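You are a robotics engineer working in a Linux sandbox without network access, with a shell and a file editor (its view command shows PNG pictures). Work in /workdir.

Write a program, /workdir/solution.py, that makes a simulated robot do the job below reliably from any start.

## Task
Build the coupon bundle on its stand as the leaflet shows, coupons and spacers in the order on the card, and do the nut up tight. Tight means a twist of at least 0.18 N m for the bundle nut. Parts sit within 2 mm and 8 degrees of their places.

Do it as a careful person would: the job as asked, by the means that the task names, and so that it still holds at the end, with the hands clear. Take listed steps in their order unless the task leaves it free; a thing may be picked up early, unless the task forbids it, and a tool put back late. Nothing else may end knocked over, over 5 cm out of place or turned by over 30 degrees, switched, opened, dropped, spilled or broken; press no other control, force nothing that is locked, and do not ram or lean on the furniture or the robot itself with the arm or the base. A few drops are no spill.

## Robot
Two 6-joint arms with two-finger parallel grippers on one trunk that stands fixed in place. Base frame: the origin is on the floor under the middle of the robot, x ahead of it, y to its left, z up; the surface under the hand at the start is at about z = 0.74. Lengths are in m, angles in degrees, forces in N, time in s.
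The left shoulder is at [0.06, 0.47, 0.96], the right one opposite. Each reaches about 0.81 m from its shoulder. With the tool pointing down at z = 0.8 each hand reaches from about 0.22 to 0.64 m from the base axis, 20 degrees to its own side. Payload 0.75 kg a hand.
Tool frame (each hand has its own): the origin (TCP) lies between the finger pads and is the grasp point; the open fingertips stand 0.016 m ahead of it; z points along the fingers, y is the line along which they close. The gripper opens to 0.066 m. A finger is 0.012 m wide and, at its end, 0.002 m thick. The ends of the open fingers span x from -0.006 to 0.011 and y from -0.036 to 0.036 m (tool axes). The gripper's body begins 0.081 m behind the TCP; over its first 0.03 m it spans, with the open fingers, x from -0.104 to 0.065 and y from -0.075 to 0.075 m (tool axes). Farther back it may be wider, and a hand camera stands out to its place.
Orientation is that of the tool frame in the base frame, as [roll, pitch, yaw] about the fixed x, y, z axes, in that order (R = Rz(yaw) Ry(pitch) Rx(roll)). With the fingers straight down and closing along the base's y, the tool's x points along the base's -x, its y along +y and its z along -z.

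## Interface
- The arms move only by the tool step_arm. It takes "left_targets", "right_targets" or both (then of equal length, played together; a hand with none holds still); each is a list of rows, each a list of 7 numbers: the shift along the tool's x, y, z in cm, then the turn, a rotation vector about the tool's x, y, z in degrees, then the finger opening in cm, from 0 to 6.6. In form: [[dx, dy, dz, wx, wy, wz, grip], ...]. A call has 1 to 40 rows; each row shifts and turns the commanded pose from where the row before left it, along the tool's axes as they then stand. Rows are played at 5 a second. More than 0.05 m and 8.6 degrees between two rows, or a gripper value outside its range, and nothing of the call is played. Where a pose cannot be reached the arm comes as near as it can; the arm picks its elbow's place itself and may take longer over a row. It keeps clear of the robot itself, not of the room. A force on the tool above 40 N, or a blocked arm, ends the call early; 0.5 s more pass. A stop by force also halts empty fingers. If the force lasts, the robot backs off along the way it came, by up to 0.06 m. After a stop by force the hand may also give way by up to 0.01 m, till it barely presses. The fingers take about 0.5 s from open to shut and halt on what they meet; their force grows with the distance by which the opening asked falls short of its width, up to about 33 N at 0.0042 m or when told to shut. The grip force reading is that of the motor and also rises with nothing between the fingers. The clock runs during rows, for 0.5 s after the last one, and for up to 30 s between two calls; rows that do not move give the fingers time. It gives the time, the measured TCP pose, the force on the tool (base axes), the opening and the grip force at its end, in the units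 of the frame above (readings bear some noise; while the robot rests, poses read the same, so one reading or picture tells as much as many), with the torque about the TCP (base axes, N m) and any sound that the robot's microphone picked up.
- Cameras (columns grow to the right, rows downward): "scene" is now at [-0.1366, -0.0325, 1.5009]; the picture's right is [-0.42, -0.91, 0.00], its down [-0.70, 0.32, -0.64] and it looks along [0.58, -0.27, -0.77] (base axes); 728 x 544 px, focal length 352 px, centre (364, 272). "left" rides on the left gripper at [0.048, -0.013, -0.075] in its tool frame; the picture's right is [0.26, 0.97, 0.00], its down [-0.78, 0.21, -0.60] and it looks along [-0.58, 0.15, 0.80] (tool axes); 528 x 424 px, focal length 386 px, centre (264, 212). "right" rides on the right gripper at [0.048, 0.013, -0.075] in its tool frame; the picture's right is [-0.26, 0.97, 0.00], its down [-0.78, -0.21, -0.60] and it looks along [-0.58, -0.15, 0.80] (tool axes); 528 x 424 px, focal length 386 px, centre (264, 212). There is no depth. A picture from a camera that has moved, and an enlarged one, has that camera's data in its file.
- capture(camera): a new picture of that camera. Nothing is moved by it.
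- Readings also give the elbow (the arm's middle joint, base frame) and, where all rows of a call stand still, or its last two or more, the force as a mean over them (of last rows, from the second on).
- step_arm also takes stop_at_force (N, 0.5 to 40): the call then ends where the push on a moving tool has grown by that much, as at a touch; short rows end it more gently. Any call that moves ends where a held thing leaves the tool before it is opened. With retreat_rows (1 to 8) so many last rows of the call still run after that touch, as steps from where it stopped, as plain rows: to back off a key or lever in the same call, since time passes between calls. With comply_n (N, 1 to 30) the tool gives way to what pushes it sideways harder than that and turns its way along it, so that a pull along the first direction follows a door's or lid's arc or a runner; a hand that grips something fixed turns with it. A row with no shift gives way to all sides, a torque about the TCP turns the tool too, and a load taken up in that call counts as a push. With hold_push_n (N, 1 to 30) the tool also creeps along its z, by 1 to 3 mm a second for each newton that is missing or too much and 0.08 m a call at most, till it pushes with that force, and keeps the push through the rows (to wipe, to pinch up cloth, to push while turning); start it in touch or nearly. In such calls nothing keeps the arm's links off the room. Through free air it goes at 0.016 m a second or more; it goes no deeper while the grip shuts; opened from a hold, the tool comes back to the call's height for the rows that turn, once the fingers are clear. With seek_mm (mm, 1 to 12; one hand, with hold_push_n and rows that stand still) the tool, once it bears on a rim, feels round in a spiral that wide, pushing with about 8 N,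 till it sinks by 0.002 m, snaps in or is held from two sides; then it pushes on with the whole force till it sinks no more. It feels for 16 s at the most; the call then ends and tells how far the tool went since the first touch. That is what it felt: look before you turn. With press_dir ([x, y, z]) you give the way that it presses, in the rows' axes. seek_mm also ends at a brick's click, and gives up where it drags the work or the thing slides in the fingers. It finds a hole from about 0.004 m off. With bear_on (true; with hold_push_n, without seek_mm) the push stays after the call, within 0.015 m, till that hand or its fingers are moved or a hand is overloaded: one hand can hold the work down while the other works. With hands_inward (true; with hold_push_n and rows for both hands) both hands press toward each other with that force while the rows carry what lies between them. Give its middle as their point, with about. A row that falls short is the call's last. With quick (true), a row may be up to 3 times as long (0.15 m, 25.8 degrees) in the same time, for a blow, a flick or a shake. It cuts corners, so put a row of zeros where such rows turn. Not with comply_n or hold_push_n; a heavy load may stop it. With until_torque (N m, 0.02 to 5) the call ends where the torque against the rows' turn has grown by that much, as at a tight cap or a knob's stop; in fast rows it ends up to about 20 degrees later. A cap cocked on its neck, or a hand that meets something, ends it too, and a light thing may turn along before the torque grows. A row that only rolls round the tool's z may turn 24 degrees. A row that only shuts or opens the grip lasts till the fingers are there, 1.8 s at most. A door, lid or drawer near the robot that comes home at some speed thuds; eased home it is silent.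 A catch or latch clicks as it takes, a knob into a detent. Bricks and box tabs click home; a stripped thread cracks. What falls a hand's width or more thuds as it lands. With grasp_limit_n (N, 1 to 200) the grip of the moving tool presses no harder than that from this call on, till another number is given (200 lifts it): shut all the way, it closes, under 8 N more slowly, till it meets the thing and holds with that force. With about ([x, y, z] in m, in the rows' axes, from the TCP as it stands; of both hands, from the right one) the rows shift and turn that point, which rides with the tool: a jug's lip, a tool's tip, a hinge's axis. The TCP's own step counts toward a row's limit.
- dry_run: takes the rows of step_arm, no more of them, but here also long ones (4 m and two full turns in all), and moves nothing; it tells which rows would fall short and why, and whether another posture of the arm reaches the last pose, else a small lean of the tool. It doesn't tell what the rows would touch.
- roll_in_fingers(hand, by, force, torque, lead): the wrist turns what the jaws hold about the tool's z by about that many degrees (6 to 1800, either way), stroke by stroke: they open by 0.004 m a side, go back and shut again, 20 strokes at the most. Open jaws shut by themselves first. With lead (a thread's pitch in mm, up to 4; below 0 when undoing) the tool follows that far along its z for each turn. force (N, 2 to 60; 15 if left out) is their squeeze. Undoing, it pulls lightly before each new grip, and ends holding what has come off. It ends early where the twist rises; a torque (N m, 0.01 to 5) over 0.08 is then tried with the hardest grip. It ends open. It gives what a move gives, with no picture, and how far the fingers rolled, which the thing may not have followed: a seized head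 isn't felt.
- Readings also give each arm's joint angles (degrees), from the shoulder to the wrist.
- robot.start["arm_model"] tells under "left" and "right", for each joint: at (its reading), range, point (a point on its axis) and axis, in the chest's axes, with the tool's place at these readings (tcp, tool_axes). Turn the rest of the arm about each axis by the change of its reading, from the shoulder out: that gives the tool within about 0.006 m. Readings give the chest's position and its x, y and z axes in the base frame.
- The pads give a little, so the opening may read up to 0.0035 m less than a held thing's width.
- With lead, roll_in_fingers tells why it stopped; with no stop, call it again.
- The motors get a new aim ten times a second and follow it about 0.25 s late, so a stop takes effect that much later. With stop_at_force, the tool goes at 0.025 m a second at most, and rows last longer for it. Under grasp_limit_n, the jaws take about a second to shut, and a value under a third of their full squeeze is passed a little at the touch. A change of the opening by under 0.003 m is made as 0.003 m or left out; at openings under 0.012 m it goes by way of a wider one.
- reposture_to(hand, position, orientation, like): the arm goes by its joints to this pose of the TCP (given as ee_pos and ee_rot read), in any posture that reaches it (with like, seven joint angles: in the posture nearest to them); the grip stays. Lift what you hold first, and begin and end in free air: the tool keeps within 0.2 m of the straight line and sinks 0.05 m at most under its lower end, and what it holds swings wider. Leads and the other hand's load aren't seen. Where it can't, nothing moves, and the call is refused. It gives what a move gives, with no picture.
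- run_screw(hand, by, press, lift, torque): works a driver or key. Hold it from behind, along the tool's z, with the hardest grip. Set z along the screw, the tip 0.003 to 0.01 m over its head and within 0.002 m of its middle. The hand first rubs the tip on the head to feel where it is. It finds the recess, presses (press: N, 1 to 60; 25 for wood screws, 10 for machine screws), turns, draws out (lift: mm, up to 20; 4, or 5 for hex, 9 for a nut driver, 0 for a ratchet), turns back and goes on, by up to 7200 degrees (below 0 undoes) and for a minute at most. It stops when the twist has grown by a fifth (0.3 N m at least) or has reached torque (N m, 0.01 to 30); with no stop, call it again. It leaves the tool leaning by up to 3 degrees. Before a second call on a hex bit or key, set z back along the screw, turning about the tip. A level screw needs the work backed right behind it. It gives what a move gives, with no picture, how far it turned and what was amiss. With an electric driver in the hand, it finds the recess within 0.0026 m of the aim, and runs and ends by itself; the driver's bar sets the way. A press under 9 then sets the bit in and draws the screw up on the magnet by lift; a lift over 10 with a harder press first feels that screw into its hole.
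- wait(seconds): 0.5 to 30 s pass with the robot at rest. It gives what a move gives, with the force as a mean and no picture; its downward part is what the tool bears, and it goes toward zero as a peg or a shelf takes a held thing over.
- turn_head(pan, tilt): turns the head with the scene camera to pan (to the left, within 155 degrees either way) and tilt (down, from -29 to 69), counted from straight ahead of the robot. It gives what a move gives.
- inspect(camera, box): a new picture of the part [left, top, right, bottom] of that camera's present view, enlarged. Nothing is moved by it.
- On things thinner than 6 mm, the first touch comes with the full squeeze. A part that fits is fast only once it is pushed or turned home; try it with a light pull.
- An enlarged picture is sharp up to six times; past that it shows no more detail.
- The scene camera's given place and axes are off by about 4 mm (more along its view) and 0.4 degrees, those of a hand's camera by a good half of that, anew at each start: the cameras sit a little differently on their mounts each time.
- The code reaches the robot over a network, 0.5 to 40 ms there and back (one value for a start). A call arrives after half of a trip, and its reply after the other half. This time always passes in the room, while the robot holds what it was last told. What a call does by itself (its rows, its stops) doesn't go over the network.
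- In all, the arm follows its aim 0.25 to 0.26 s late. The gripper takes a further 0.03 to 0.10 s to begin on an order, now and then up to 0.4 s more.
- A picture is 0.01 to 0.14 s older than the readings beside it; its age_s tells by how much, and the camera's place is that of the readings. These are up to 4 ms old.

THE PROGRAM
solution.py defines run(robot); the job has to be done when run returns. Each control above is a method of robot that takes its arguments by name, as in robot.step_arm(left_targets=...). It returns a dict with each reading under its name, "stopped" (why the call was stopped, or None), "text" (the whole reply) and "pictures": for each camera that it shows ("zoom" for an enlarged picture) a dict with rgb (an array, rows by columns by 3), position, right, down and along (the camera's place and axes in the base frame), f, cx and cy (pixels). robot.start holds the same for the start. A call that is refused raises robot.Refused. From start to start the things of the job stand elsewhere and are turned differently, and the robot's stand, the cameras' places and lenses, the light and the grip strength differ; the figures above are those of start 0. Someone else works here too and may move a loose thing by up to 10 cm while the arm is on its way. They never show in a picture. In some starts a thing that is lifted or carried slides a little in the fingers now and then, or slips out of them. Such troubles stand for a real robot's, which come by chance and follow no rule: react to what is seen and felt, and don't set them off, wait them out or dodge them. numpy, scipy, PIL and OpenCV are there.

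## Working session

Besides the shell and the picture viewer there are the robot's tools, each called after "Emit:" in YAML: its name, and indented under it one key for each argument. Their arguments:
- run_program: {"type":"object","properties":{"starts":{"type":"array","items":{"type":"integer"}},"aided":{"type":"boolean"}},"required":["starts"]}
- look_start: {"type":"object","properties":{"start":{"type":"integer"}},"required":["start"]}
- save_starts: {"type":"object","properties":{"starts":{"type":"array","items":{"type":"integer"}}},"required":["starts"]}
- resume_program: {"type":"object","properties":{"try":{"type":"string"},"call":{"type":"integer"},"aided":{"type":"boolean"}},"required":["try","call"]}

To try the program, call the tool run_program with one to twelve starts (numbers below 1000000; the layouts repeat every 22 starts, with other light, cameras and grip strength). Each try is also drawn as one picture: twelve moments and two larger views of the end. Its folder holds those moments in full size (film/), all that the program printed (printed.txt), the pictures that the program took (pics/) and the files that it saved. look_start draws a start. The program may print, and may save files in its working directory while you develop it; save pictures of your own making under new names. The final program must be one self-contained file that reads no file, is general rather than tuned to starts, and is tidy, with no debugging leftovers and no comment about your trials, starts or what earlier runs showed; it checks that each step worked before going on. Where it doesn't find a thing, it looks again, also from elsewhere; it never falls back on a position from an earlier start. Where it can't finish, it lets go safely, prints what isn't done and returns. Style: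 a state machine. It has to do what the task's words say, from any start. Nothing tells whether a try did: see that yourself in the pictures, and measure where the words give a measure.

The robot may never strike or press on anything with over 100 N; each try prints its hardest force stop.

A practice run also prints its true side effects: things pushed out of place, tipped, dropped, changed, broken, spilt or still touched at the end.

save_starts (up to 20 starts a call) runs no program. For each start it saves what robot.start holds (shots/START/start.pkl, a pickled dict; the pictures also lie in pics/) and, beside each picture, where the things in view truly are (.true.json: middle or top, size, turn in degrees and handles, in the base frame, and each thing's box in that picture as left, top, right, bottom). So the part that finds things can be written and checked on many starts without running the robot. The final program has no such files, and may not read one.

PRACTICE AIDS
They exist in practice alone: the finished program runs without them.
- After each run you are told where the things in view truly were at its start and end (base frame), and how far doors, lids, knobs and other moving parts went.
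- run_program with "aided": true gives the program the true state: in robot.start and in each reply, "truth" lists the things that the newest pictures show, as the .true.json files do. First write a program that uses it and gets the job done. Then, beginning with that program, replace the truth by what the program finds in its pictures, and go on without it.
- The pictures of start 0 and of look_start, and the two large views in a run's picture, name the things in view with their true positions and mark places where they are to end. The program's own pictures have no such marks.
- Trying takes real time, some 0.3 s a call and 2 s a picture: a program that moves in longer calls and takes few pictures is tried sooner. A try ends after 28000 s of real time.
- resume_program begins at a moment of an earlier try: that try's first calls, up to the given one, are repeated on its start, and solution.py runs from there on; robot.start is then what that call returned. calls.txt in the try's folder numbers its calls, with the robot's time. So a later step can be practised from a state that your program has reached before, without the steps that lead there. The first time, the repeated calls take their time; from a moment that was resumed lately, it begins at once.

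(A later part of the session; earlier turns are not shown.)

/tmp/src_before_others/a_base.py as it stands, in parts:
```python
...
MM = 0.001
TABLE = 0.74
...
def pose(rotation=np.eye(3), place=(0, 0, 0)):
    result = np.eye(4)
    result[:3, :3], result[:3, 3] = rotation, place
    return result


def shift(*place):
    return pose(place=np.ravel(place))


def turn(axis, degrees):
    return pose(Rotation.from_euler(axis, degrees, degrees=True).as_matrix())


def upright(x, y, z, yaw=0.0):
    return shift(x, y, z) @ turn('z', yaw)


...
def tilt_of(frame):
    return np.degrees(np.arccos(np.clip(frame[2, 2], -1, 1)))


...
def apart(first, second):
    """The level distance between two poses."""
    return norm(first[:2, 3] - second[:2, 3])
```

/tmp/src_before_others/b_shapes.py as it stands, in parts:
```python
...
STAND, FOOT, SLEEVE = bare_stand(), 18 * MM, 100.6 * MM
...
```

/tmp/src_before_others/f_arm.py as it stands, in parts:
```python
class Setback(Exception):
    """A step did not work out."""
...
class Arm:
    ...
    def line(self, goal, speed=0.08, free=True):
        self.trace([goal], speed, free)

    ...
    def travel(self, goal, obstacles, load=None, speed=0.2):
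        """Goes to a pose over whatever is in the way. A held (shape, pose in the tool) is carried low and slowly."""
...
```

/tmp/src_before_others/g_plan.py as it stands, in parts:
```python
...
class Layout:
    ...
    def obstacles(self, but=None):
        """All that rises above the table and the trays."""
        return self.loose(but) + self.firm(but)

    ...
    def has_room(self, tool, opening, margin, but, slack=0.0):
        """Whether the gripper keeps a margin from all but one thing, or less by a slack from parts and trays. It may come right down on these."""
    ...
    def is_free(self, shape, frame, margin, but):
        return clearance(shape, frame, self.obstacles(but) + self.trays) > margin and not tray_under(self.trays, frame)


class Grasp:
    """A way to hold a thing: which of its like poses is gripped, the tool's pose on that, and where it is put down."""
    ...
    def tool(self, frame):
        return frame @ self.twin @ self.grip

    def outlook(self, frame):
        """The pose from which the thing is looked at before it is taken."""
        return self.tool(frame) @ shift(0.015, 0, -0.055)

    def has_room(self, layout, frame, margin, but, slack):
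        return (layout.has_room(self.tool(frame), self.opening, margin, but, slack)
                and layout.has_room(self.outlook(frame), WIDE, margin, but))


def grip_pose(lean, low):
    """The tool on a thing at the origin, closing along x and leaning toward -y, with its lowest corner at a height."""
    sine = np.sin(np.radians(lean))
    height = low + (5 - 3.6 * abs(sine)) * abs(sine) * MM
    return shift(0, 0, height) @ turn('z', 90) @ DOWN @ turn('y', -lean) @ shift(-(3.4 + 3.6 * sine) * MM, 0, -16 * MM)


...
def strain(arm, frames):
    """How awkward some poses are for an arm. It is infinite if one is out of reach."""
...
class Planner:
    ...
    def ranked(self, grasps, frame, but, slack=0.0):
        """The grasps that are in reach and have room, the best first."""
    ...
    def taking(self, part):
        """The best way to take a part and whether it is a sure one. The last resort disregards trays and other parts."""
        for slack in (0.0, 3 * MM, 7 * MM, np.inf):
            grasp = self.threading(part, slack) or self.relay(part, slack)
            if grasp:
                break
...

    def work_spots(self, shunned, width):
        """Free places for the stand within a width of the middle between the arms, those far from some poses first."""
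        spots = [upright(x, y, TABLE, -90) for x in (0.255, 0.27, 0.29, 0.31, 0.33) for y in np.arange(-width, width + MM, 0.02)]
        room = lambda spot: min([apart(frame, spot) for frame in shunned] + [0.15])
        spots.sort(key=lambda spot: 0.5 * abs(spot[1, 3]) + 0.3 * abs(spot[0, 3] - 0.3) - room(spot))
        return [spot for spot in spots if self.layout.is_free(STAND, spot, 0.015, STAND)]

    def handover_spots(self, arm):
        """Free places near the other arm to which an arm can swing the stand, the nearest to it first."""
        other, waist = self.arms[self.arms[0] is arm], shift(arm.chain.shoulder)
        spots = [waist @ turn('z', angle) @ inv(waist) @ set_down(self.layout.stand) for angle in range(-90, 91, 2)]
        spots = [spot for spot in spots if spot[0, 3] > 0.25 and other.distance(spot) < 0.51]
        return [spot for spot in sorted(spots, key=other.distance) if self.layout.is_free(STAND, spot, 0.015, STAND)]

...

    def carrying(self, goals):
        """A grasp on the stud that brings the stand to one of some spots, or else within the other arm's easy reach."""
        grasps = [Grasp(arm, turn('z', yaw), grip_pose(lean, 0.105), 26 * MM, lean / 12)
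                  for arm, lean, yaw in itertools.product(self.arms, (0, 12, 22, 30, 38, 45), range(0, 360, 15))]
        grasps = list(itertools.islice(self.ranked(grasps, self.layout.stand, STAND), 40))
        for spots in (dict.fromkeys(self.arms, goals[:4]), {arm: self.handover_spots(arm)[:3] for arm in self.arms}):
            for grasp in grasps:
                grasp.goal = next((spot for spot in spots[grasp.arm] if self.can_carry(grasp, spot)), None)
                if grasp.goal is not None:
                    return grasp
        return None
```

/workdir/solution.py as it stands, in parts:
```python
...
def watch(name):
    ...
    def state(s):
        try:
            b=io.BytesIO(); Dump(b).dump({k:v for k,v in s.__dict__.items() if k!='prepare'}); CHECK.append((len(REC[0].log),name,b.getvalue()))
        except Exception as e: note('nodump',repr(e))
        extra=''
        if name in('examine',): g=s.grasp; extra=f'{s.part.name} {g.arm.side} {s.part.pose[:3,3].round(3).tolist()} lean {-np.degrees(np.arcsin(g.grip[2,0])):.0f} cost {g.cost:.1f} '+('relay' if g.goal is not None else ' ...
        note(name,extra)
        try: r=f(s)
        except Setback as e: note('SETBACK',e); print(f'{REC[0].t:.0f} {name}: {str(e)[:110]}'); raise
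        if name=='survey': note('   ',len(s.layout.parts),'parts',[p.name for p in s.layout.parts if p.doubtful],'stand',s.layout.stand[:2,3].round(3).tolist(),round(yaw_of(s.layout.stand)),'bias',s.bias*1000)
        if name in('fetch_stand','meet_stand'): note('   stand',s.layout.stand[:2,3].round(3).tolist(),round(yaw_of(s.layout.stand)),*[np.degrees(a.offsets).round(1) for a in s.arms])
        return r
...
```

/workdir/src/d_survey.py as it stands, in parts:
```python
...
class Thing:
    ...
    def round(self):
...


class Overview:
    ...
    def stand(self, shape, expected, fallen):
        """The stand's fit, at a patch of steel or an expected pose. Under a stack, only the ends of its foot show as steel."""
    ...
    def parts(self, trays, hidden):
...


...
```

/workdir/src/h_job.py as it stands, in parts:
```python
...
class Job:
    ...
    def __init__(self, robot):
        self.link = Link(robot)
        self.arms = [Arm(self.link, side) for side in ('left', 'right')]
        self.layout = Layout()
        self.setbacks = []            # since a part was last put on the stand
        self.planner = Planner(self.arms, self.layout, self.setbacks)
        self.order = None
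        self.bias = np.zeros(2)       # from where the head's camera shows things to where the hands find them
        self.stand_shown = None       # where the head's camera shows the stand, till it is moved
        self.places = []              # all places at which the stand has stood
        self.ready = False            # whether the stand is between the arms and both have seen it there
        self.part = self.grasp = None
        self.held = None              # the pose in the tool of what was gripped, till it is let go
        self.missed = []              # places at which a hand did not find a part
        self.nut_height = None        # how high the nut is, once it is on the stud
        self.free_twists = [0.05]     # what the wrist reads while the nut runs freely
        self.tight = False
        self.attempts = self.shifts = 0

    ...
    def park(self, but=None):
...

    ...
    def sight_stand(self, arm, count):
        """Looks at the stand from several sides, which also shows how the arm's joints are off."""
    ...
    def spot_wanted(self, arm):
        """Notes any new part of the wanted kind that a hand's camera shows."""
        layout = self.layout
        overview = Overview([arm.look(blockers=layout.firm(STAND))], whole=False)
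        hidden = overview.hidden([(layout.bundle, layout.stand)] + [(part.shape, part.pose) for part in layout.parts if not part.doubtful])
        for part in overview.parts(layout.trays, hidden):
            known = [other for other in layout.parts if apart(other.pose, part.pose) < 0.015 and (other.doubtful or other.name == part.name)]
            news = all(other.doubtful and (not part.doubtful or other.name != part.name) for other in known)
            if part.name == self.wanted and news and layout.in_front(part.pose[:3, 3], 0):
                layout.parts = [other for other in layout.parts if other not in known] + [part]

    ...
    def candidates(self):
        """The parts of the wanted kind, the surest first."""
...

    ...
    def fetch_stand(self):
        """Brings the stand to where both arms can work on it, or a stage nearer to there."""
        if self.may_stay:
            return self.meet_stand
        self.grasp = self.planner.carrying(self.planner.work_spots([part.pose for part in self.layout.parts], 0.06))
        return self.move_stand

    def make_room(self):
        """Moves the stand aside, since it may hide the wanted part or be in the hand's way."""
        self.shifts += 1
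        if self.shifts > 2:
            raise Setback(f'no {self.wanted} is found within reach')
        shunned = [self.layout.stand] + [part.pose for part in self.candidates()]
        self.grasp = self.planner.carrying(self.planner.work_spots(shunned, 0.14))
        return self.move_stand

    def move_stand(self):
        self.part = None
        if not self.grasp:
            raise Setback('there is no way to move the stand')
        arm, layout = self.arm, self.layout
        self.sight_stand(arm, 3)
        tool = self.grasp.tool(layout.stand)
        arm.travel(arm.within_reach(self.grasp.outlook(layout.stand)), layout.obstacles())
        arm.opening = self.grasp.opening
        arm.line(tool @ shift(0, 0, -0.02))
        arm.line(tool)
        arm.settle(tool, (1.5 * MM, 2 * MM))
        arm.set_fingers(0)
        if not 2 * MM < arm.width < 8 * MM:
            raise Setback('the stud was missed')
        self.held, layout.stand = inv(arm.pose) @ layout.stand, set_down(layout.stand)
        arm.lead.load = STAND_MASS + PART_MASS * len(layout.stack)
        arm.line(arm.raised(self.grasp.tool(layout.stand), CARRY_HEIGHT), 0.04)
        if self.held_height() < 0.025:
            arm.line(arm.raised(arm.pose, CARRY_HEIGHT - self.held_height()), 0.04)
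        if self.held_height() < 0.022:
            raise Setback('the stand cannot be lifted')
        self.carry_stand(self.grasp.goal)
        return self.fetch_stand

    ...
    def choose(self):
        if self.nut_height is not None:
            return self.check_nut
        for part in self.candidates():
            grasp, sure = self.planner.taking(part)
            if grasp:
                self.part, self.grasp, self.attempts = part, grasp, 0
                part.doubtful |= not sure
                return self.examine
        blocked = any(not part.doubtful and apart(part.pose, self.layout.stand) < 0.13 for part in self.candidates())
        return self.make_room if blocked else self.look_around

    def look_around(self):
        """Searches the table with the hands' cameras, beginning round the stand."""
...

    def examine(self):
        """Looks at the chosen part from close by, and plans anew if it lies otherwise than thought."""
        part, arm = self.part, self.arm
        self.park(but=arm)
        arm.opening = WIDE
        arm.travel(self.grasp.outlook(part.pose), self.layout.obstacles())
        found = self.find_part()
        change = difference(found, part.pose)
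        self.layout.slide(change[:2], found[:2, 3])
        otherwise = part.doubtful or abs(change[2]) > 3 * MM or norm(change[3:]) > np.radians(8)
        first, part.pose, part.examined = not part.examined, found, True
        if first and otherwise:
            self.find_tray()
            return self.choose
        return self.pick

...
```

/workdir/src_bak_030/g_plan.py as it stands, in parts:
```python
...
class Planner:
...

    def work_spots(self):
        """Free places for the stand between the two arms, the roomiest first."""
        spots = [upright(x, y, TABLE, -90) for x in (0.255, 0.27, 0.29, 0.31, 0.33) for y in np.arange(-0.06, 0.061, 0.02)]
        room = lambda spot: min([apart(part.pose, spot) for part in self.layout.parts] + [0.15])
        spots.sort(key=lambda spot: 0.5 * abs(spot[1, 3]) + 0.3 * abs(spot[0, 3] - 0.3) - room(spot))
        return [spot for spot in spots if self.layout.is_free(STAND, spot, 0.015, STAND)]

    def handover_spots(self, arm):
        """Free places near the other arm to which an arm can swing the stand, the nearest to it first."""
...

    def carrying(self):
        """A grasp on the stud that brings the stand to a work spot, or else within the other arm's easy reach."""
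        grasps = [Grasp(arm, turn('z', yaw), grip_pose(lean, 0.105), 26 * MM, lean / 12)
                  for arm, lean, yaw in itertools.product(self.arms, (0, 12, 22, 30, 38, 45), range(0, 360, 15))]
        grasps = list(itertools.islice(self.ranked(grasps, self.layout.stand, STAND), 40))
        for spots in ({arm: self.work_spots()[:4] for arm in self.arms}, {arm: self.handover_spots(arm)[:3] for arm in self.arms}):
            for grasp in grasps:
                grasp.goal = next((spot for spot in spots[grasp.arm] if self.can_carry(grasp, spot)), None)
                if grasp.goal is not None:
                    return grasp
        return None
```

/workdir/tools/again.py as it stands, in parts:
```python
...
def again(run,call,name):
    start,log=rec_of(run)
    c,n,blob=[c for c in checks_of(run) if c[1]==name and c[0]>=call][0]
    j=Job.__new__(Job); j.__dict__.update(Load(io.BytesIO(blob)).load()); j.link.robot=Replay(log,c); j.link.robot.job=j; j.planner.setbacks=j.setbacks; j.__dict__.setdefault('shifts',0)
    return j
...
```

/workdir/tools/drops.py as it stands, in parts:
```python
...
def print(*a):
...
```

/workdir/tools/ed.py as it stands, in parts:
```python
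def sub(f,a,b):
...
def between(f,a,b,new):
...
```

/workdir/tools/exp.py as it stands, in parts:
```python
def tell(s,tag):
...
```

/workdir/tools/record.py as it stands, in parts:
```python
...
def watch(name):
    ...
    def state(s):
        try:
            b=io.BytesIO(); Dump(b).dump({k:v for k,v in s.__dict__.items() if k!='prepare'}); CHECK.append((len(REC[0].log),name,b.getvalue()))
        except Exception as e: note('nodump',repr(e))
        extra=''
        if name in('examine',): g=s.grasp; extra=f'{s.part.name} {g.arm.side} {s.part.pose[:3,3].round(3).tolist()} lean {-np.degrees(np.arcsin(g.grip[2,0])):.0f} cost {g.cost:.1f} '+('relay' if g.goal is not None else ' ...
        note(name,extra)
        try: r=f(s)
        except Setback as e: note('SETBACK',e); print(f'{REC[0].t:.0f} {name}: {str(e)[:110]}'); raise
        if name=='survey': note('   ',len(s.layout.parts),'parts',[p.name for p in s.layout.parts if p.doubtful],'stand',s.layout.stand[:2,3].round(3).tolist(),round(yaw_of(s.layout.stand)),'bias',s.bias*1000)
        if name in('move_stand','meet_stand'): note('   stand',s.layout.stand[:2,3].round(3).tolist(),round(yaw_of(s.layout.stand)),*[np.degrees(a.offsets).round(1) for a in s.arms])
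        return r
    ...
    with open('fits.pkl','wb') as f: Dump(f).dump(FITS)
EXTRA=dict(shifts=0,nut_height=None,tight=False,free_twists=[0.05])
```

```bash
cd /workdir; cat > /tmp/e.py <<'E'
exec(open('/workdir/tools/ed.py').read())
between('g_plan.py','    def work_spots(self, shunned, width):','    def handover_spots','''    def work_spots(self):
        """Free places for the stand between the two arms, the roomiest first."""
        spots = [upright(x, y, TABLE, -90) for x in (0.255, 0.27, 0.29, 0.31, 0.33) for y in np.arange(-0.06, 0.061, 0.02)]
        room = lambda spot: min([apart(part.pose, spot) for part in self.layout.parts] + [0.15])
        spots.sort(key=lambda spot: 0.5 * abs(spot[1, 3]) + 0.3 * abs(spot[0, 3] - 0.3) - room(spot))
        return [spot for spot in spots if self.layout.is_free(STAND, spot, 0.015, STAND)]

''')
sub('g_plan.py','''    def carrying(self, goals):
        """A grasp on the stud that brings the stand to one of some spots, or else within the other arm's easy reach."""''','''    def carrying(self):
        """A grasp on the stud that brings the stand to a work spot, or else within the other arm's easy reach."""''')
sub('g_plan.py',"dict.fromkeys(self.arms, goals[:4])","dict.fromkeys(self.arms, self.work_spots()[:4])")
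s=open('src/g_plan.py').read()
s+='''
    def pushing(self, parts):
        """A place for both fingertips behind an end of the stand's foot, from which they push it along and away from some parts."""
        layout, grasps = self.layout, []
        for way, length in itertools.product((0, 180), (0.13, 0.09)):
            along_foot = lambda share: layout.stand @ turn('z', way) @ shift(share * length, 0, 0) @ turn('z', -way)
            goal = along_foot(1)
            if all(layout.is_free(STAND, spot, 3 * MM, STAND) for spot in (along_foot(0.7), goal)):
                cost = 30 * abs(goal[1, 3]) - 60 * min([apart(part.pose, goal) for part in parts] + [length])
                grasps += [Grasp(arm, turn('z', way), shift(-0.06, 0, 0) @ turn('z', -90) @ grip_pose(lean, 4 * MM), 0.034, cost + lean / 12, goal)
                           for arm in self.arms for lean in (22, 32, 42)]
        return next((grasp for grasp in self.ranked(grasps, layout.stand, None)
                     if strain(grasp.arm, [grasp.tool(grasp.goal)]) < np.inf and grasp.has_room(layout, grasp.goal, 4 * MM, STAND, 0.0)), None)
'''
open('src/g_plan.py','w').write(s)
between('h_job.py','''        if self.may_stay:
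            return self.meet_stand''','''        self.sight_stand(arm, 3)''','''        layout = self.layout
        if self.may_stay:
            return self.meet_stand
        self.part, self.grasp = None, self.planner.carrying()
        if not self.grasp:
            raise Setback('there is no way to bring the stand between the arms')
        arm = self.arm
''')
sub('h_job.py','''    def examine(self):''','''    def make_room(self):
        """Pushes the stand aside, since it may hide the wanted part or be in the hand's way."""
        layout, grasp = self.layout, self.planner.pushing(self.candidates())
        if not grasp or self.pushes == 2:
            raise Setback(f'no {self.wanted} is found within reach')
        self.part, self.grasp, self.pushes, arm = None, grasp, self.pushes + 1, grasp.arm
        self.park(but=arm)
        arm.travel(grasp.outlook(layout.stand), layout.obstacles())
        arm.opening = grasp.opening
        arm.line(grasp.tool(layout.stand), 0.04)
        layout.stand = grasp.goal
        arm.line(grasp.tool(grasp.goal), 0.03, free=False)
        arm.line(grasp.outlook(grasp.goal), 0.05, free=False)
        self.ready = False
        return self.survey

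    def examine(self):''')
s=open('src/h_job.py').read().replace('self.shifts','self.pushes'); open('src/h_job.py','w').write(s)
sub('tools/again.py',"'shifts'","'pushes'")
sub('tools/record.py',"EXTRA=dict(shifts=0,","EXTRA=dict(pushes=0,")
sub('tools/record.py',"if name in('move_stand','meet_stand')","if name in('fetch_stand','meet_stand')")
E
python3 /tmp/e.py; cat > /tmp/t.py <<'E'
exec(open('/workdir/tools/again.py').read())
C=[(114,364,(35,11,7)),(119,585,(-63,-65,2)),(113,584,(-49,-1,2)),(115,203,(-84,17,2)),(110,649,(-69,13,2)),(115,959,(-3,-49,4)),(115,1185,(-78,55,2))]
for s,c,d in C:
    j=again(f'031_start{s}',c,'look_around'); st=j.layout.stand[:2,3].copy(); p=np.r_[st,TABLE]+np.array(d)*MM
    try: r=j.look_around().__name__
    except (Setback,End) as e: r=repr(e)
    print('--',s,c,j.wanted,p,r)
    g=j.planner.pushing(j.candidates())
    print('   room',st,g and (g.arm.side,g.goal[:2,3],round(g.cost,1),round(180-tilt_of(g.grip))))
    if g:
        j.layout.stand=g.goal
        for q in j.candidates(): print('   ',end=''); tell(j,q)
        print('   no grasp:',[(q.name,q.pose[:2,3]) for q in j.layout.parts if not q.doubtful and not j.planner.taking(q)[0]])
E
python3 /tmp/t.py
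```

```text
-- 114 364 gold spacer [0.333 0.012 0.747] make_room
   room [0.298 0.001] ('right', array([0.301, 0.131]), np.float64(-1.6), 22)
   no grasp: []
-- 119 585 blue coupon [0.215 0.004 0.742] choose
   room [0.278 0.069] ('left', array([ 0.278, -0.061]), np.float64(-0.1), 22)
   blue coupon [0.215 0.004 0.74 ] tilt 0 left True lean 0 tool tilt 45 cost 6.7 goal [0.31 0.12 0.74] 0 tool 45 1.1 s
   no grasp: []
-- 113 584 silver coupon [ 0.206 -0.003  0.742] choose
   room [ 0.255 -0.002] None
-- 115 203 orange coupon [0.201 0.012 0.742] choose
   room [ 0.285 -0.005] ('right', array([0.286, 0.125]), np.float64(-1.2), 22)
   orange coupon [0.201 0.013 0.74 ] tilt 0 right True lean 0 tool tilt 45 cost 6.5 goal [ 0.31 -0.04  0.74] 0 tool 45 0.6 s
   no grasp: []
-- 110 649 blue coupon [0.2   0.016 0.742] choose
   room [0.269 0.003] ('left', array([ 0.269, -0.127]), np.float64(-1.6), 22)
   blue coupon [0.201 0.015 0.74 ] tilt 0 left True lean 33 tool tilt 33 cost 4.4 goal [0.31 0.04 0.74] 0 tool 33 0.6 s
   no grasp: []
-- 115 959 grey spacer [ 0.282 -0.053  0.744] make_room
   room [ 0.285 -0.004] ('right', array([0.285, 0.126]), np.float64(-1.0), 22)
   grey spacer [ 0.282 -0.053  0.74 ] tilt 0 left True lean 14 tool tilt 14 cost 1.9 0.2 s
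   no grasp: [('nut', array([ 0.627, -0.232]))]
-- 115 1185 silver coupon [0.207 0.05  0.742] choose
   room [ 0.285 -0.005] ('right', array([0.285, 0.125]), np.float64(-0.3), 22)
   silver coupon [0.208 0.05  0.74 ] tilt 0 left True lean 0 tool tilt 20 cost 2.3 goal [0.31 0.28 0.74] 0 tool 20 0.5 s
   no grasp: [('nut', array([ 0.626, -0.232]))]
```

```bash
cd /workdir; ls; wc -l src/*; ls tools; ls runs 2>/dev/null | tail; ls -d */ | head -50
```

```text
pics
runs
shots
solution.py
src
src_bak_030
start0
tools
view
   76 src/a_base.py
  188 src/b_shapes.py
  188 src/c_vision.py
  234 src/d_survey.py
   64 src/e_chain.py
  286 src/f_arm.py
  259 src/g_plan.py
  610 src/h_job.py
 1905 total
_resume.py
again.py
aided.py
build.py
cal_finger.py
cal_nut.py
cal_parts.py
cal_scale.py
cal_stand.py
cal_stand2.py
camerr.py
dev.py
drops.py
e1.py
e2.py
e3.py
e4.py
e5.py
e6.py
e7.py
e8.py
e9.py
ed.py
exp.py
fit0.py
layouts.py
lib0.py
m.py
mk_lay.py
mk_sv.py
mont.py
old_job.txt
p_hand.py
p_survey.py
pics.py
plot.py
rec.py
record.py
replay.py
resume.py
rj.py
stats.py
stop1.py
sv.py
t_cal.py
t_cal2.py
t_card.py
t_card2.py
t_drops.py
t_err.py
t_loc.py
t_lower.py
t_lower2.py
t_map.py
t_part.py
t_plan.py
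t_ramp.py
t_slips.py
t_stand.py
t_survey.py
t_take.py
t_text.py
t_tint.py
t_track.py
t_v.py
tab.py
truth.py
x1.py
x2.py
x3.py
x4.py
x5.py
x6.py
x7.py
x8.py
x9.py
031_start112
031_start113
031_start114
031_start115
031_start116
031_start117
031_start118
031_start119
031_start120
031_start121
pics/
runs/
shots/
src/
src_bak_030/
start0/
tools/
view/
```

```bash
cd /workdir; cat src/a_base.py src/b_shapes.py src/c_vision.py
```

```text
"""Builds the coupon bundle on its stand in the order on the card and tightens the nut."""

import contextlib
import copy
import functools
import itertools

import cv2
import numpy as np
from numpy.linalg import inv, norm
from scipy.ndimage import minimum_filter1d
from scipy.optimize import least_squares
from scipy.spatial import ConvexHull
from scipy.spatial.transform import Rotation

MM = 0.001
TABLE = 0.74
UP = np.array([0.0, 0.0, 1.0])


# ---------------------------------------------------------------- poses (4 x 4 matrices)

def pose(rotation=np.eye(3), place=(0, 0, 0)):
    result = np.eye(4)
    result[:3, :3], result[:3, 3] = rotation, place
    return result


def shift(*place):
    return pose(place=np.ravel(place))


def turn(axis, degrees):
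    return pose(Rotation.from_euler(axis, degrees, degrees=True).as_matrix())


def upright(x, y, z, yaw=0.0):
    return shift(x, y, z) @ turn('z', yaw)


def apply(frame, points):
    return np.asarray(points) @ frame[:3, :3].T + frame[:3, 3]


def yaw_of(frame):
    return np.degrees(np.arctan2(frame[1, 0], frame[0, 0]))


def tilt_of(frame):
    return np.degrees(np.arccos(np.clip(frame[2, 2], -1, 1)))


def is_askew(frame):
    """Whether a thing does not stand flat on the table."""
    return tilt_of(frame) > 3 or frame[2, 3] > TABLE + 4 * MM


def wrap(degrees, period=360):
    return (degrees + period / 2) % period - period / 2


def difference(goal, start):
    """The shift and the rotation vector that lead from one pose to the other, in outer axes."""
    rotation = Rotation.from_matrix(goal[:3, :3] @ start[:3, :3].T)
    return np.r_[goal[:3, 3] - start[:3, 3], rotation.as_rotvec()]


def moved(start, step):
    """The reverse of difference."""
    return pose(Rotation.from_rotvec(step[3:]).as_matrix() @ start[:3, :3], start[:3, 3] + step[:3])


def apart(first, second):
    """The level distance between two poses."""
    return norm(first[:2, 3] - second[:2, 3])


# ---------------------------------------------------------------- shapes (given in mm)

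def circle(radius, z, x=0.0, y=0.0, count=32):
    angles = np.arange(count) * 2 * np.pi / count
    return np.c_[x + radius * np.cos(angles), y + radius * np.sin(angles), np.full(count, z)] * MM


def rectangle(length, width, z, rounding=0.0):
    angles = np.linspace(0, np.pi / 2, 6 if rounding else 1)
    quarter = np.c_[np.cos(angles), np.sin(angles)] * rounding + [length / 2 - rounding, width / 2 - rounding]
    half = np.vstack([quarter, quarter[::-1] * [-1, 1]])
    return np.c_[np.vstack([half, -half]), np.full(2 * len(half), z)] * MM


def both_faces(loops, height):
    """Some loops of a thing's upper face, and the same on its lower one."""
    return loops + [loop * [1, -1, -1] + height * MM * UP for loop in loops]


def facing(loop):
    """Up or down: the way from which a level loop is seen to run anticlockwise."""
    (x, y, _), (u, v, _) = loop[1] - loop[0], loop[2] - loop[1]
    return UP * np.sign(x * v - y * u)


def along(corners, eye, spacing):
    """Points on a loop, spaced as the eye sees it and closer in bends, and its direction at each."""
    sides = np.roll(corners, -1, axis=0) - corners
    rays = (corners - eye) / norm(corners - eye, axis=1)[:, None]
    shares = norm(np.cross(sides, rays), axis=1) / spacing + 0.7
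    ends = np.cumsum(shares)
    at = np.arange(0.5, ends[-1])
    side = np.searchsorted(ends, at)
    points = corners[side] + sides[side] * (1 - (ends[side] - at) / shares[side])[:, None]
    return points, sides[side] / norm(sides[side], axis=1)[:, None]


class Solid:
    """The convex body round some loops of corners, perhaps with a bore along its z axis."""

    def __init__(self, *loops, bore=0.0):
        self.corners = np.vstack(loops)
        self.hull = ConvexHull(self.corners)
        self.faces = np.unique(self.hull.equations.round(7), axis=0)
        self.bore = bore * MM

    def hides(self, points, eye, margin):
        rays = eye - points
        rate = rays @ self.faces[:, :3].T + 1e-12
        crossing = (margin - points @ self.faces[:, :3].T - self.faces[:, 3]) / rate
        enter = np.where(rate < 0, crossing, 0).max(1).clip(0, None)
        leave = np.where(rate > 0, crossing, 1).min(1).clip(None, 1)
        widest = np.maximum(*(norm((points + at[:, None] * rays)[:, :2], axis=1) for at in (enter, leave)))
        return (enter < leave) & (widest > self.bore - margin)

    def distance(self, points):
        return (points @ self.faces[:, :3].T + self.faces[:, 3]).max(1)

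    def skeleton(self):
        """Points spread along the body's edges."""
        ends = self.corners[self.hull.simplices]
        sides = zip(ends.reshape(-1, 3), np.roll(ends, 1, axis=1).reshape(-1, 3))
        points = np.vstack([np.linspace(a, b, int(norm(b - a) / (4 * MM)) + 2) for a, b in sides])
        return points[np.unique(np.round(points / (2.5 * MM)), axis=0, return_index=True)[1]]

    def silhouette(self, eye):
        rays = self.corners - eye
        flat = rays @ np.linalg.svd(rays.mean(0)[None])[2].T
        return self.corners[cv2.convexHull((1000 * flat[:, 1:] / flat[:, :1]).astype(np.float32), returnPoints=False)[:, 0]]


class Shape:
    """Solids, with the rims and hole rims that show as edges inside their silhouettes. Upper ones run anticlockwise."""

    def __init__(self, solids, spacing, rims=(), holes=()):
        self.solids, self.spacing, self.rims, self.holes = solids, spacing * MM, list(rims), list(holes)
        self.corners = np.vstack([solid.corners for solid in solids])
        self.height = self.corners[:, 2].max()
        self.radius = norm(self.corners[:, :2], axis=1).max()

    def skeleton(self):
        return np.vstack([solid.skeleton() for solid in self.solids])

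    def hides(self, points, eye, margin):
        return np.any([solid.hides(points, eye, margin) for solid in self.solids], axis=0)

    def distance(self, points):
        return np.min([solid.distance(points) for solid in self.solids], axis=0)

    def edges(self, eye):
        """Points on the edges that the eye sees, and the edges' directions."""
        holes = [loop for loop in self.holes if facing(loop) @ (eye - loop[0]) > 0.15 * norm(eye - loop[0])]
        lines = [along(loop, eye, self.spacing) for loop in [solid.silhouette(eye) for solid in self.solids] + holes]
        for loop in (loop for loop in self.rims if facing(loop) @ (eye - loop[0]) > 0):
            points, directions = along(loop, eye, self.spacing)
            near = (np.cross(directions, facing(loop)) * (eye - points)).sum(1) > 0.2 * norm(eye - points, axis=1)
            lines.append((points[near], directions[near]))
        points, directions = (np.vstack(column) for column in zip(*lines))
        seen = ~self.hides(points, eye, -0.1 * MM)
        return points[seen], directions[seen]


def box(x, y, z):
    return Solid(np.array(list(itertools.product(x, y, z))) * MM)


def plate(length, width, height, rounding):
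    top = rectangle(length, width, height, rounding)
    body = Solid(rectangle(length, width, 0, rounding), top, bore=4.4)
    return Shape([body], 1.0, both_faces([top], height), both_faces([circle(4.4, height), circle(3.7, height - 0.7)], height))


def spacer():
    rims = both_faces([circle(7.5, 7.4), circle(6.9, 8)], 8)
    return Shape([Solid(*rims, bore=4.4)], 0.47, rims, both_faces([circle(4.4, 8), circle(3.7, 7.3)], 8))


def nut():
    disc, hub = [circle(13.05, 13), circle(12.05, 14), circle(13.05, 3)[::-1]], circle(6, 0)[::-1]
    return Shape([Solid(*disc, bore=3.35), Solid(hub, circle(6, 3), bore=3.35)], 0.8, disc + [hub], both_faces([circle(3.35, 14)], 14))


def fingers(opening, corners):
    return [Solid((np.array(corners) * MM + [0, opening / 2, 0]) * [1, side, 1]) for side in (1, -1)]


TIP = [(8.4, -0.08, 16), (8.4, 1.6, 16), (-1.5, -0.08, 16), (-1.5, 1.6, 16)]


def fingertips(opening):
    """The ends of the fingers, as exactly as the hand camera shows them."""
    return Shape(fingers(opening, TIP + [(14.55, 15.47, -15), (-12.65, 3.02, -15), (13.5, 4, -15), (-7, 9.5, -15)]), 0.5)


@functools.lru_cache(None)
def gripper(millimetres):
    """The room that the gripper and its camera take up at an opening."""
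    middle = [(30, 3, -45), (30, 29, -45), (-25, 3, -45), (-25, 25, -45)]
    root = [(28, -3, -80), (28, 30, -80), (-23, -3, -80), (-23, 30, -80)]
    bracket = [(x, y, z) for x, z in ((-30, -100), (-107, -97), (-115, -122), (-72, -143), (-30, -138)) for y in (-26, 26)]
    rail, camera, wrist = box((-24, 34), (-76, 76), (-102, -79)), box((30, 66), (-27, 27), (-98, -73)), box((-45, 45), (-45, 45), (-230, -100))
    body = [rail, camera, wrist, Solid(np.array(bracket) * MM)]
    return Shape(fingers(millimetres * MM, TIP + middle) + fingers(millimetres * MM, middle + root) + body, 2.0)


def bare_stand():
    """The origin lies on the table under the middle of the foot, and y points to the two guide rods."""
    rim = rectangle(83.7, 55.6, 17.2)
    foot = Solid(rectangle(83.7, 55.6, 2), rim, rectangle(82.1, 54, 18))
    sleeve = Solid(circle(3.5, 18), circle(3.5, 100.6))
    thread = Solid(circle(3, 99), circle(3, 114.6), circle(1.9, 116.3))
    rods = [Solid(circle(2.5, 18, x, 15.7), circle(2.5, 100.6, x, 15.7), circle(0.7, 102.5, x, 15.7)) for x in (-20, 20)]
    return Shape([foot, sleeve, thread] + rods, 2.0, [rim], [circle(1.9, 116.3)])


STAND, FOOT, SLEEVE = bare_stand(), 18 * MM, 100.6 * MM
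COUPON = plate(50.8, 25.4, 3, 1.4)
END_PLATE = plate(58, 25.4, 4, 4.5)
SPACER, NUT = spacer(), nut()
BOARD = Shape([box((-90, 90), (-50, 50), (0, 6))], 4.0)
RACK = Shape([box((-92, 92), (-76, 76), (0, 6))] + [box((-88, 88), (y - 1.5, y + 1.5), (6, 14)) for y in (-56, -24, 24, 56)], 4.0)
TRAY, RIBS = BOARD.height, RACK.height
PLINTH = Shape([box((-100, 178), (-600, 600), (0, 96))], 4.0)


@functools.lru_cache(None)
def loaded_stand(parts):
    """The stand with these shapes stacked on it."""
    solids, rims, height = list(STAND.solids), list(STAND.rims), FOOT
    for part in parts:
        solids += [Solid(solid.corners + height * UP) for solid in part.solids]
        rims += [rim + height * UP for rim in part.rims]
        height += part.height
    return Shape(solids, 1.5, rims, STAND.holes)


def clearance(shape, frame, obstacles):
    """The least distance, up to 5 cm, from a shape to some (shape, pose) pairs."""
    least = 0.05
    for other, place in obstacles:
        for first, second, between in ((shape, other, inv(frame) @ place), (other, shape, inv(place) @ frame)):
            points = apply(between, second.skeleton)
            points = points[((points > first.corners.min(0) - least) & (points < first.corners.max(0) + least)).all(1)]
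            if len(points):
                least = min(least, first.distance(points).min())
    return least

# ---------------------------------------------------------------- fitting shapes to pictures

class View:
    """A picture, with its camera's pose and the (shape, pose) pairs known to stand in the way."""

    def __init__(self, picture, camera=None, blockers=()):
        if camera is None:
            camera = camera_pose(picture)
        self.camera, self.eye, self.blockers = camera, camera[:3, 3], list(blockers)
        self.focal, self.centre = picture['f'], np.array([picture['cx'], picture['cy']]) - 0.5
        self.rgb = np.asarray(picture['rgb'])
        self.size = np.array(self.rgb.shape[1::-1])
        self.image = cv2.GaussianBlur(np.log(self.rgb.astype(np.float32) + 12), (0, 0), 0.7)
        self.edge_maps = None

    def within(self, frame):
        """The same view in the axes of another frame."""
        view, back = copy.copy(self), inv(frame)
        view.camera, view.eye = back @ self.camera, apply(back, self.eye)
        view.blockers = [(shape, back @ place) for shape, place in self.blockers]
        return view

    def local(self, points):
        return (np.asarray(points) - self.eye) @ self.camera[:3, :3]

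    def pixels(self, points):
        local = self.local(points)
        return self.centre + self.focal * local[..., :2] / np.maximum(local[..., 2:], MM)

    def at_height(self, pixels, z):
        flat = (np.asarray(pixels) - self.centre) / self.focal
        rays = flat @ self.camera[:3, :2].T + self.camera[:3, 2]
        return self.eye + rays * (z - self.eye[2]) / rays[..., 2:]

    def scale(self, point):
        """Pixels per metre at a point."""
        return self.focal / max(self.local(point)[2], MM)

    def inside(self, pixels, border=3):
        return ((pixels > border) & (pixels < self.size - 1 - border)).all(-1)

    def free(self, points):
        free = np.ones(len(points), bool)
        for shape, frame in self.blockers:
            back = inv(frame)
            free &= ~shape.hides(apply(back, points), apply(back, self.eye), 0.5 * MM)
        return free

    def sample(self, pixels):
        grid = pixels.reshape(len(pixels), -1, 2).astype(np.float32)
        values = cv2.remap(self.image, grid, None, cv2.INTER_LINEAR, borderMode=cv2.BORDER_REPLICATE)
        return values.reshape(*pixels.shape[:-1], 3)

    def edges(self, shape, frame):
        """The shape's visible edge points in space and in the picture, with their normals there."""
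        points, directions = shape.edges(apply(inv(frame), self.eye))
        points = apply(frame, points)
        pixels = self.pixels(points)
        tangents = self.pixels(points + 0.1 * MM * directions @ frame[:3, :3].T) - pixels
        normals = tangents[:, ::-1] * [-1, 1] / (norm(tangents, axis=1)[:, None] + 1e-9)
        seen = self.inside(pixels) & self.free(points)
        return points[seen], pixels[seen], normals[seen]

    def match(self, pixels, normals, reach):
        """How far along its normal the likeliest edge lies from each pixel, and how clear it is."""
        steps = np.arange(-reach - 1, reach + 1.01, 0.5)
        tangents = normals[:, ::-1] * [-1, 1]
        across = pixels[:, None] + steps[:, None] * normals[:, None]
        profile = np.mean([self.sample(across + k * tangents[:, None]) for k in (-2, -1, 0, 1, 2)], axis=0)
        slope, steps = norm(profile[:, 2:] - profile[:, :-2], axis=2), steps[2:-2]
        before, here, after = slope[:, :-2], slope[:, 1:-1], slope[:, 2:]
        merit = ((here >= after) & (here > before)) * here / (here + 0.06) * np.exp(-0.5 * (steps / reach) ** 2)
        rows, best = np.arange(len(pixels)), merit.argmax(1)
        before, here, after = before[rows, best], here[rows, best], after[rows, best]
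        offsets = steps[best] + 0.25 * (before - after) / np.minimum(before - 2 * here + after, -1e-6)
        return offsets.clip(-reach - 1, reach + 1), (merit.max(1) > 0) * here ** 2 / (here ** 2 + 0.04 ** 2)

    def edge_map(self, sector):
        """How clearly an edge of one of 12 directions passes near each pixel, at half size."""
        if self.edge_maps is None:
            dx, dy = (cv2.Sobel(self.image, -1, k, 1 - k, scale=1 / 8) for k in (1, 0))
            slopes = [norm(dx * np.cos(a) + dy * np.sin(a), axis=2) for a in np.arange(12) * np.pi / 12]
            self.edge_maps = []
            for k in range(12):
                clear = np.maximum(slopes[k] - 2 * slopes[k - 6], 0) / (slopes[k] + 0.025)
                spread = cv2.dilate(clear.astype(np.float32), np.ones((3, 3)))
                self.edge_maps.append(cv2.GaussianBlur(spread, (0, 0), 0.8)[::2, ::2])
        return self.edge_maps[sector]


def camera_pose(picture):
    axes = np.array([picture['right'], picture['down'], picture['along']]).T
    return pose(Rotation.from_matrix(axes).as_matrix(), picture['position'])


class Fit:
    """A shape's pose, the share of its edges that the pictures bear out, and the pose's covariance."""

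    def __init__(self, frame, score=0.0, count=0, covariance=None):
        self.pose, self.score, self.count, self.covariance = frame, score, count, covariance
        self.support = score * count


def refine(views, shape, start, spread, reaches=(5, 3, 2, 1.5, 1.5), prior=None):
    """Fits a pose to the edges near it. spread is its doubt beforehand: x, y, z in mm, turns in degrees."""
    stiffness = np.diag(1 / (np.array(spread) * np.repeat([MM, np.pi / 180], 3)) ** 2)
    prior, frame = start if prior is None else prior, start
    for reach in reaches:
        slopes, offsets, clearness = [], [], []
        for view in views:
            points, pixels, normals = view.edges(shape, frame)
            if len(points) < 8:
                continue
            offset, clear = view.match(pixels, normals, reach)
            local = view.local(points)
            slope = np.c_[normals, -(normals * local[:, :2]).sum(1) / local[:, 2]] * view.focal / local[:, 2:]
            slope = slope @ view.camera[:3, :3].T
            slopes.append(np.c_[slope, np.cross(points - frame[:3, 3], slope)])
            offsets.append(offset)
            clearness.append(clear)
        if not slopes:
            return Fit(frame)
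        slopes, offsets, clearness = np.vstack(slopes), np.concatenate(offsets), np.concatenate(clearness)
        step = np.zeros(6)
        for width in (reach, reach / 2, reach / 3, reach / 3):
            weights = clearness / (1 + ((offsets - slopes @ step) / width) ** 2) ** 2 / max(1.0, reach / 2) ** 2
            covariance = inv(slopes.T @ (slopes * weights[:, None]) + stiffness)
            step = covariance @ (slopes.T @ (weights * offsets) + stiffness @ difference(prior, frame))
        frame = moved(frame, step)
    score = np.mean(clearness * np.exp(-0.5 * ((offsets - slopes @ step) / 0.6) ** 2))
    return Fit(frame, score, len(offsets), covariance)


def polish(views, shape, fit, spread, prior=None):
    """Tries the fit again from both sides of the direction in which it is least sure."""
    units = np.repeat([1, shape.radius], 3)
    weak = np.linalg.eigh(fit.covariance * np.outer(units, units))[1][:, -1] / units
    points = views[0].edges(shape, fit.pose)[0]
    nudged = apply(moved(fit.pose, 1e-4 * weak) @ inv(fit.pose), points)
    weak *= 1e-4 / norm(views[0].pixels(nudged) - views[0].pixels(points), axis=1).max()
    prior = fit.pose if prior is None else prior
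    tries = [refine(views, shape, moved(fit.pose, k * weak), spread, (3, 2, 1.5, 1.5), prior) for k in (-12, -8, -4, 4, 8, 12)]
    return max([fit] + tries, key=lambda entry: entry.score)


def search(view, shape, guesses, radius, most):
    """Slides each guessed pose over the picture by up to radius and gives the best places found."""
    found = []
    for guess in guesses:
        blockers, view.blockers = view.blockers, []
        _, pixels, normals = view.edges(shape, guess)
        view.blockers = blockers
        if len(pixels) < 8:
            continue
        reach = int(radius * view.scale(guess[:3, 3]) / 2) + 1
        sectors = np.round(np.arctan2(normals[:, 1], normals[:, 0]) * 12 / np.pi).astype(int) % 12
        total = np.zeros((2 * reach + 1, 2 * reach + 1), np.float32)
        for (u, v), sector in zip(np.round(pixels / 2).astype(int), sectors):
            left, top = max(reach - u, 0), max(reach - v, 0)
            patch = view.edge_map(sector)[v - reach + top:v + reach + 1, u - reach + left:u + reach + 1]
            total[top:top + len(patch), left:left + patch.shape[1]] += patch
        rows, columns = np.nonzero(total == cv2.dilate(total, np.ones((7, 7))))
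        for k in np.argsort(-total[rows, columns])[:most]:
            place = view.at_height(view.pixels(guess[:3, 3]) + 2 * (np.array([columns[k], rows[k]]) - reach), guess[2, 3])
            found.append((total[rows[k], columns[k]] / len(pixels), pose(guess[:3, :3], place)))
    return [frame for _, frame in sorted(found, key=lambda entry: -entry[0])[:most]]


def locate(view, shape, guesses, radius, spread, most=3):
    """The best fit within radius of any of the guessed poses."""
    fits = [refine([view], shape, frame, spread, reaches)
            for frame in search(view, shape, guesses, radius, most) for reaches in ((12, 8, 5, 3, 2, 1.5), (5, 4, 3, 2, 1.5, 1.5))]
    best = max(fits, key=lambda fit: fit.score, default=Fit(guesses[0]))
    return polish([view], shape, best, spread) if best.count else best


def window(view, points):
    """The box in a view's picture, of the picture's own proportions, that holds these points."""
    pixels = view.pixels(points).clip(0, view.size)
    half = view.size / 2 * np.clip((np.ptp(pixels, axis=0) / view.size).max(), 1 / 6, 1)
    middle = ((pixels.min(0) + pixels.max(0)) / 2).clip(half, view.size - half)
    return [int(round(value)) for value in np.r_[middle - half, middle + half]]


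def surroundings(shape, frame, margin):
    """Points that enclose a shape with a margin."""
    return (apply(frame, shape.corners)[:, None] + margin * np.vstack([np.eye(3), -np.eye(3)])).reshape(-1, 3)
```

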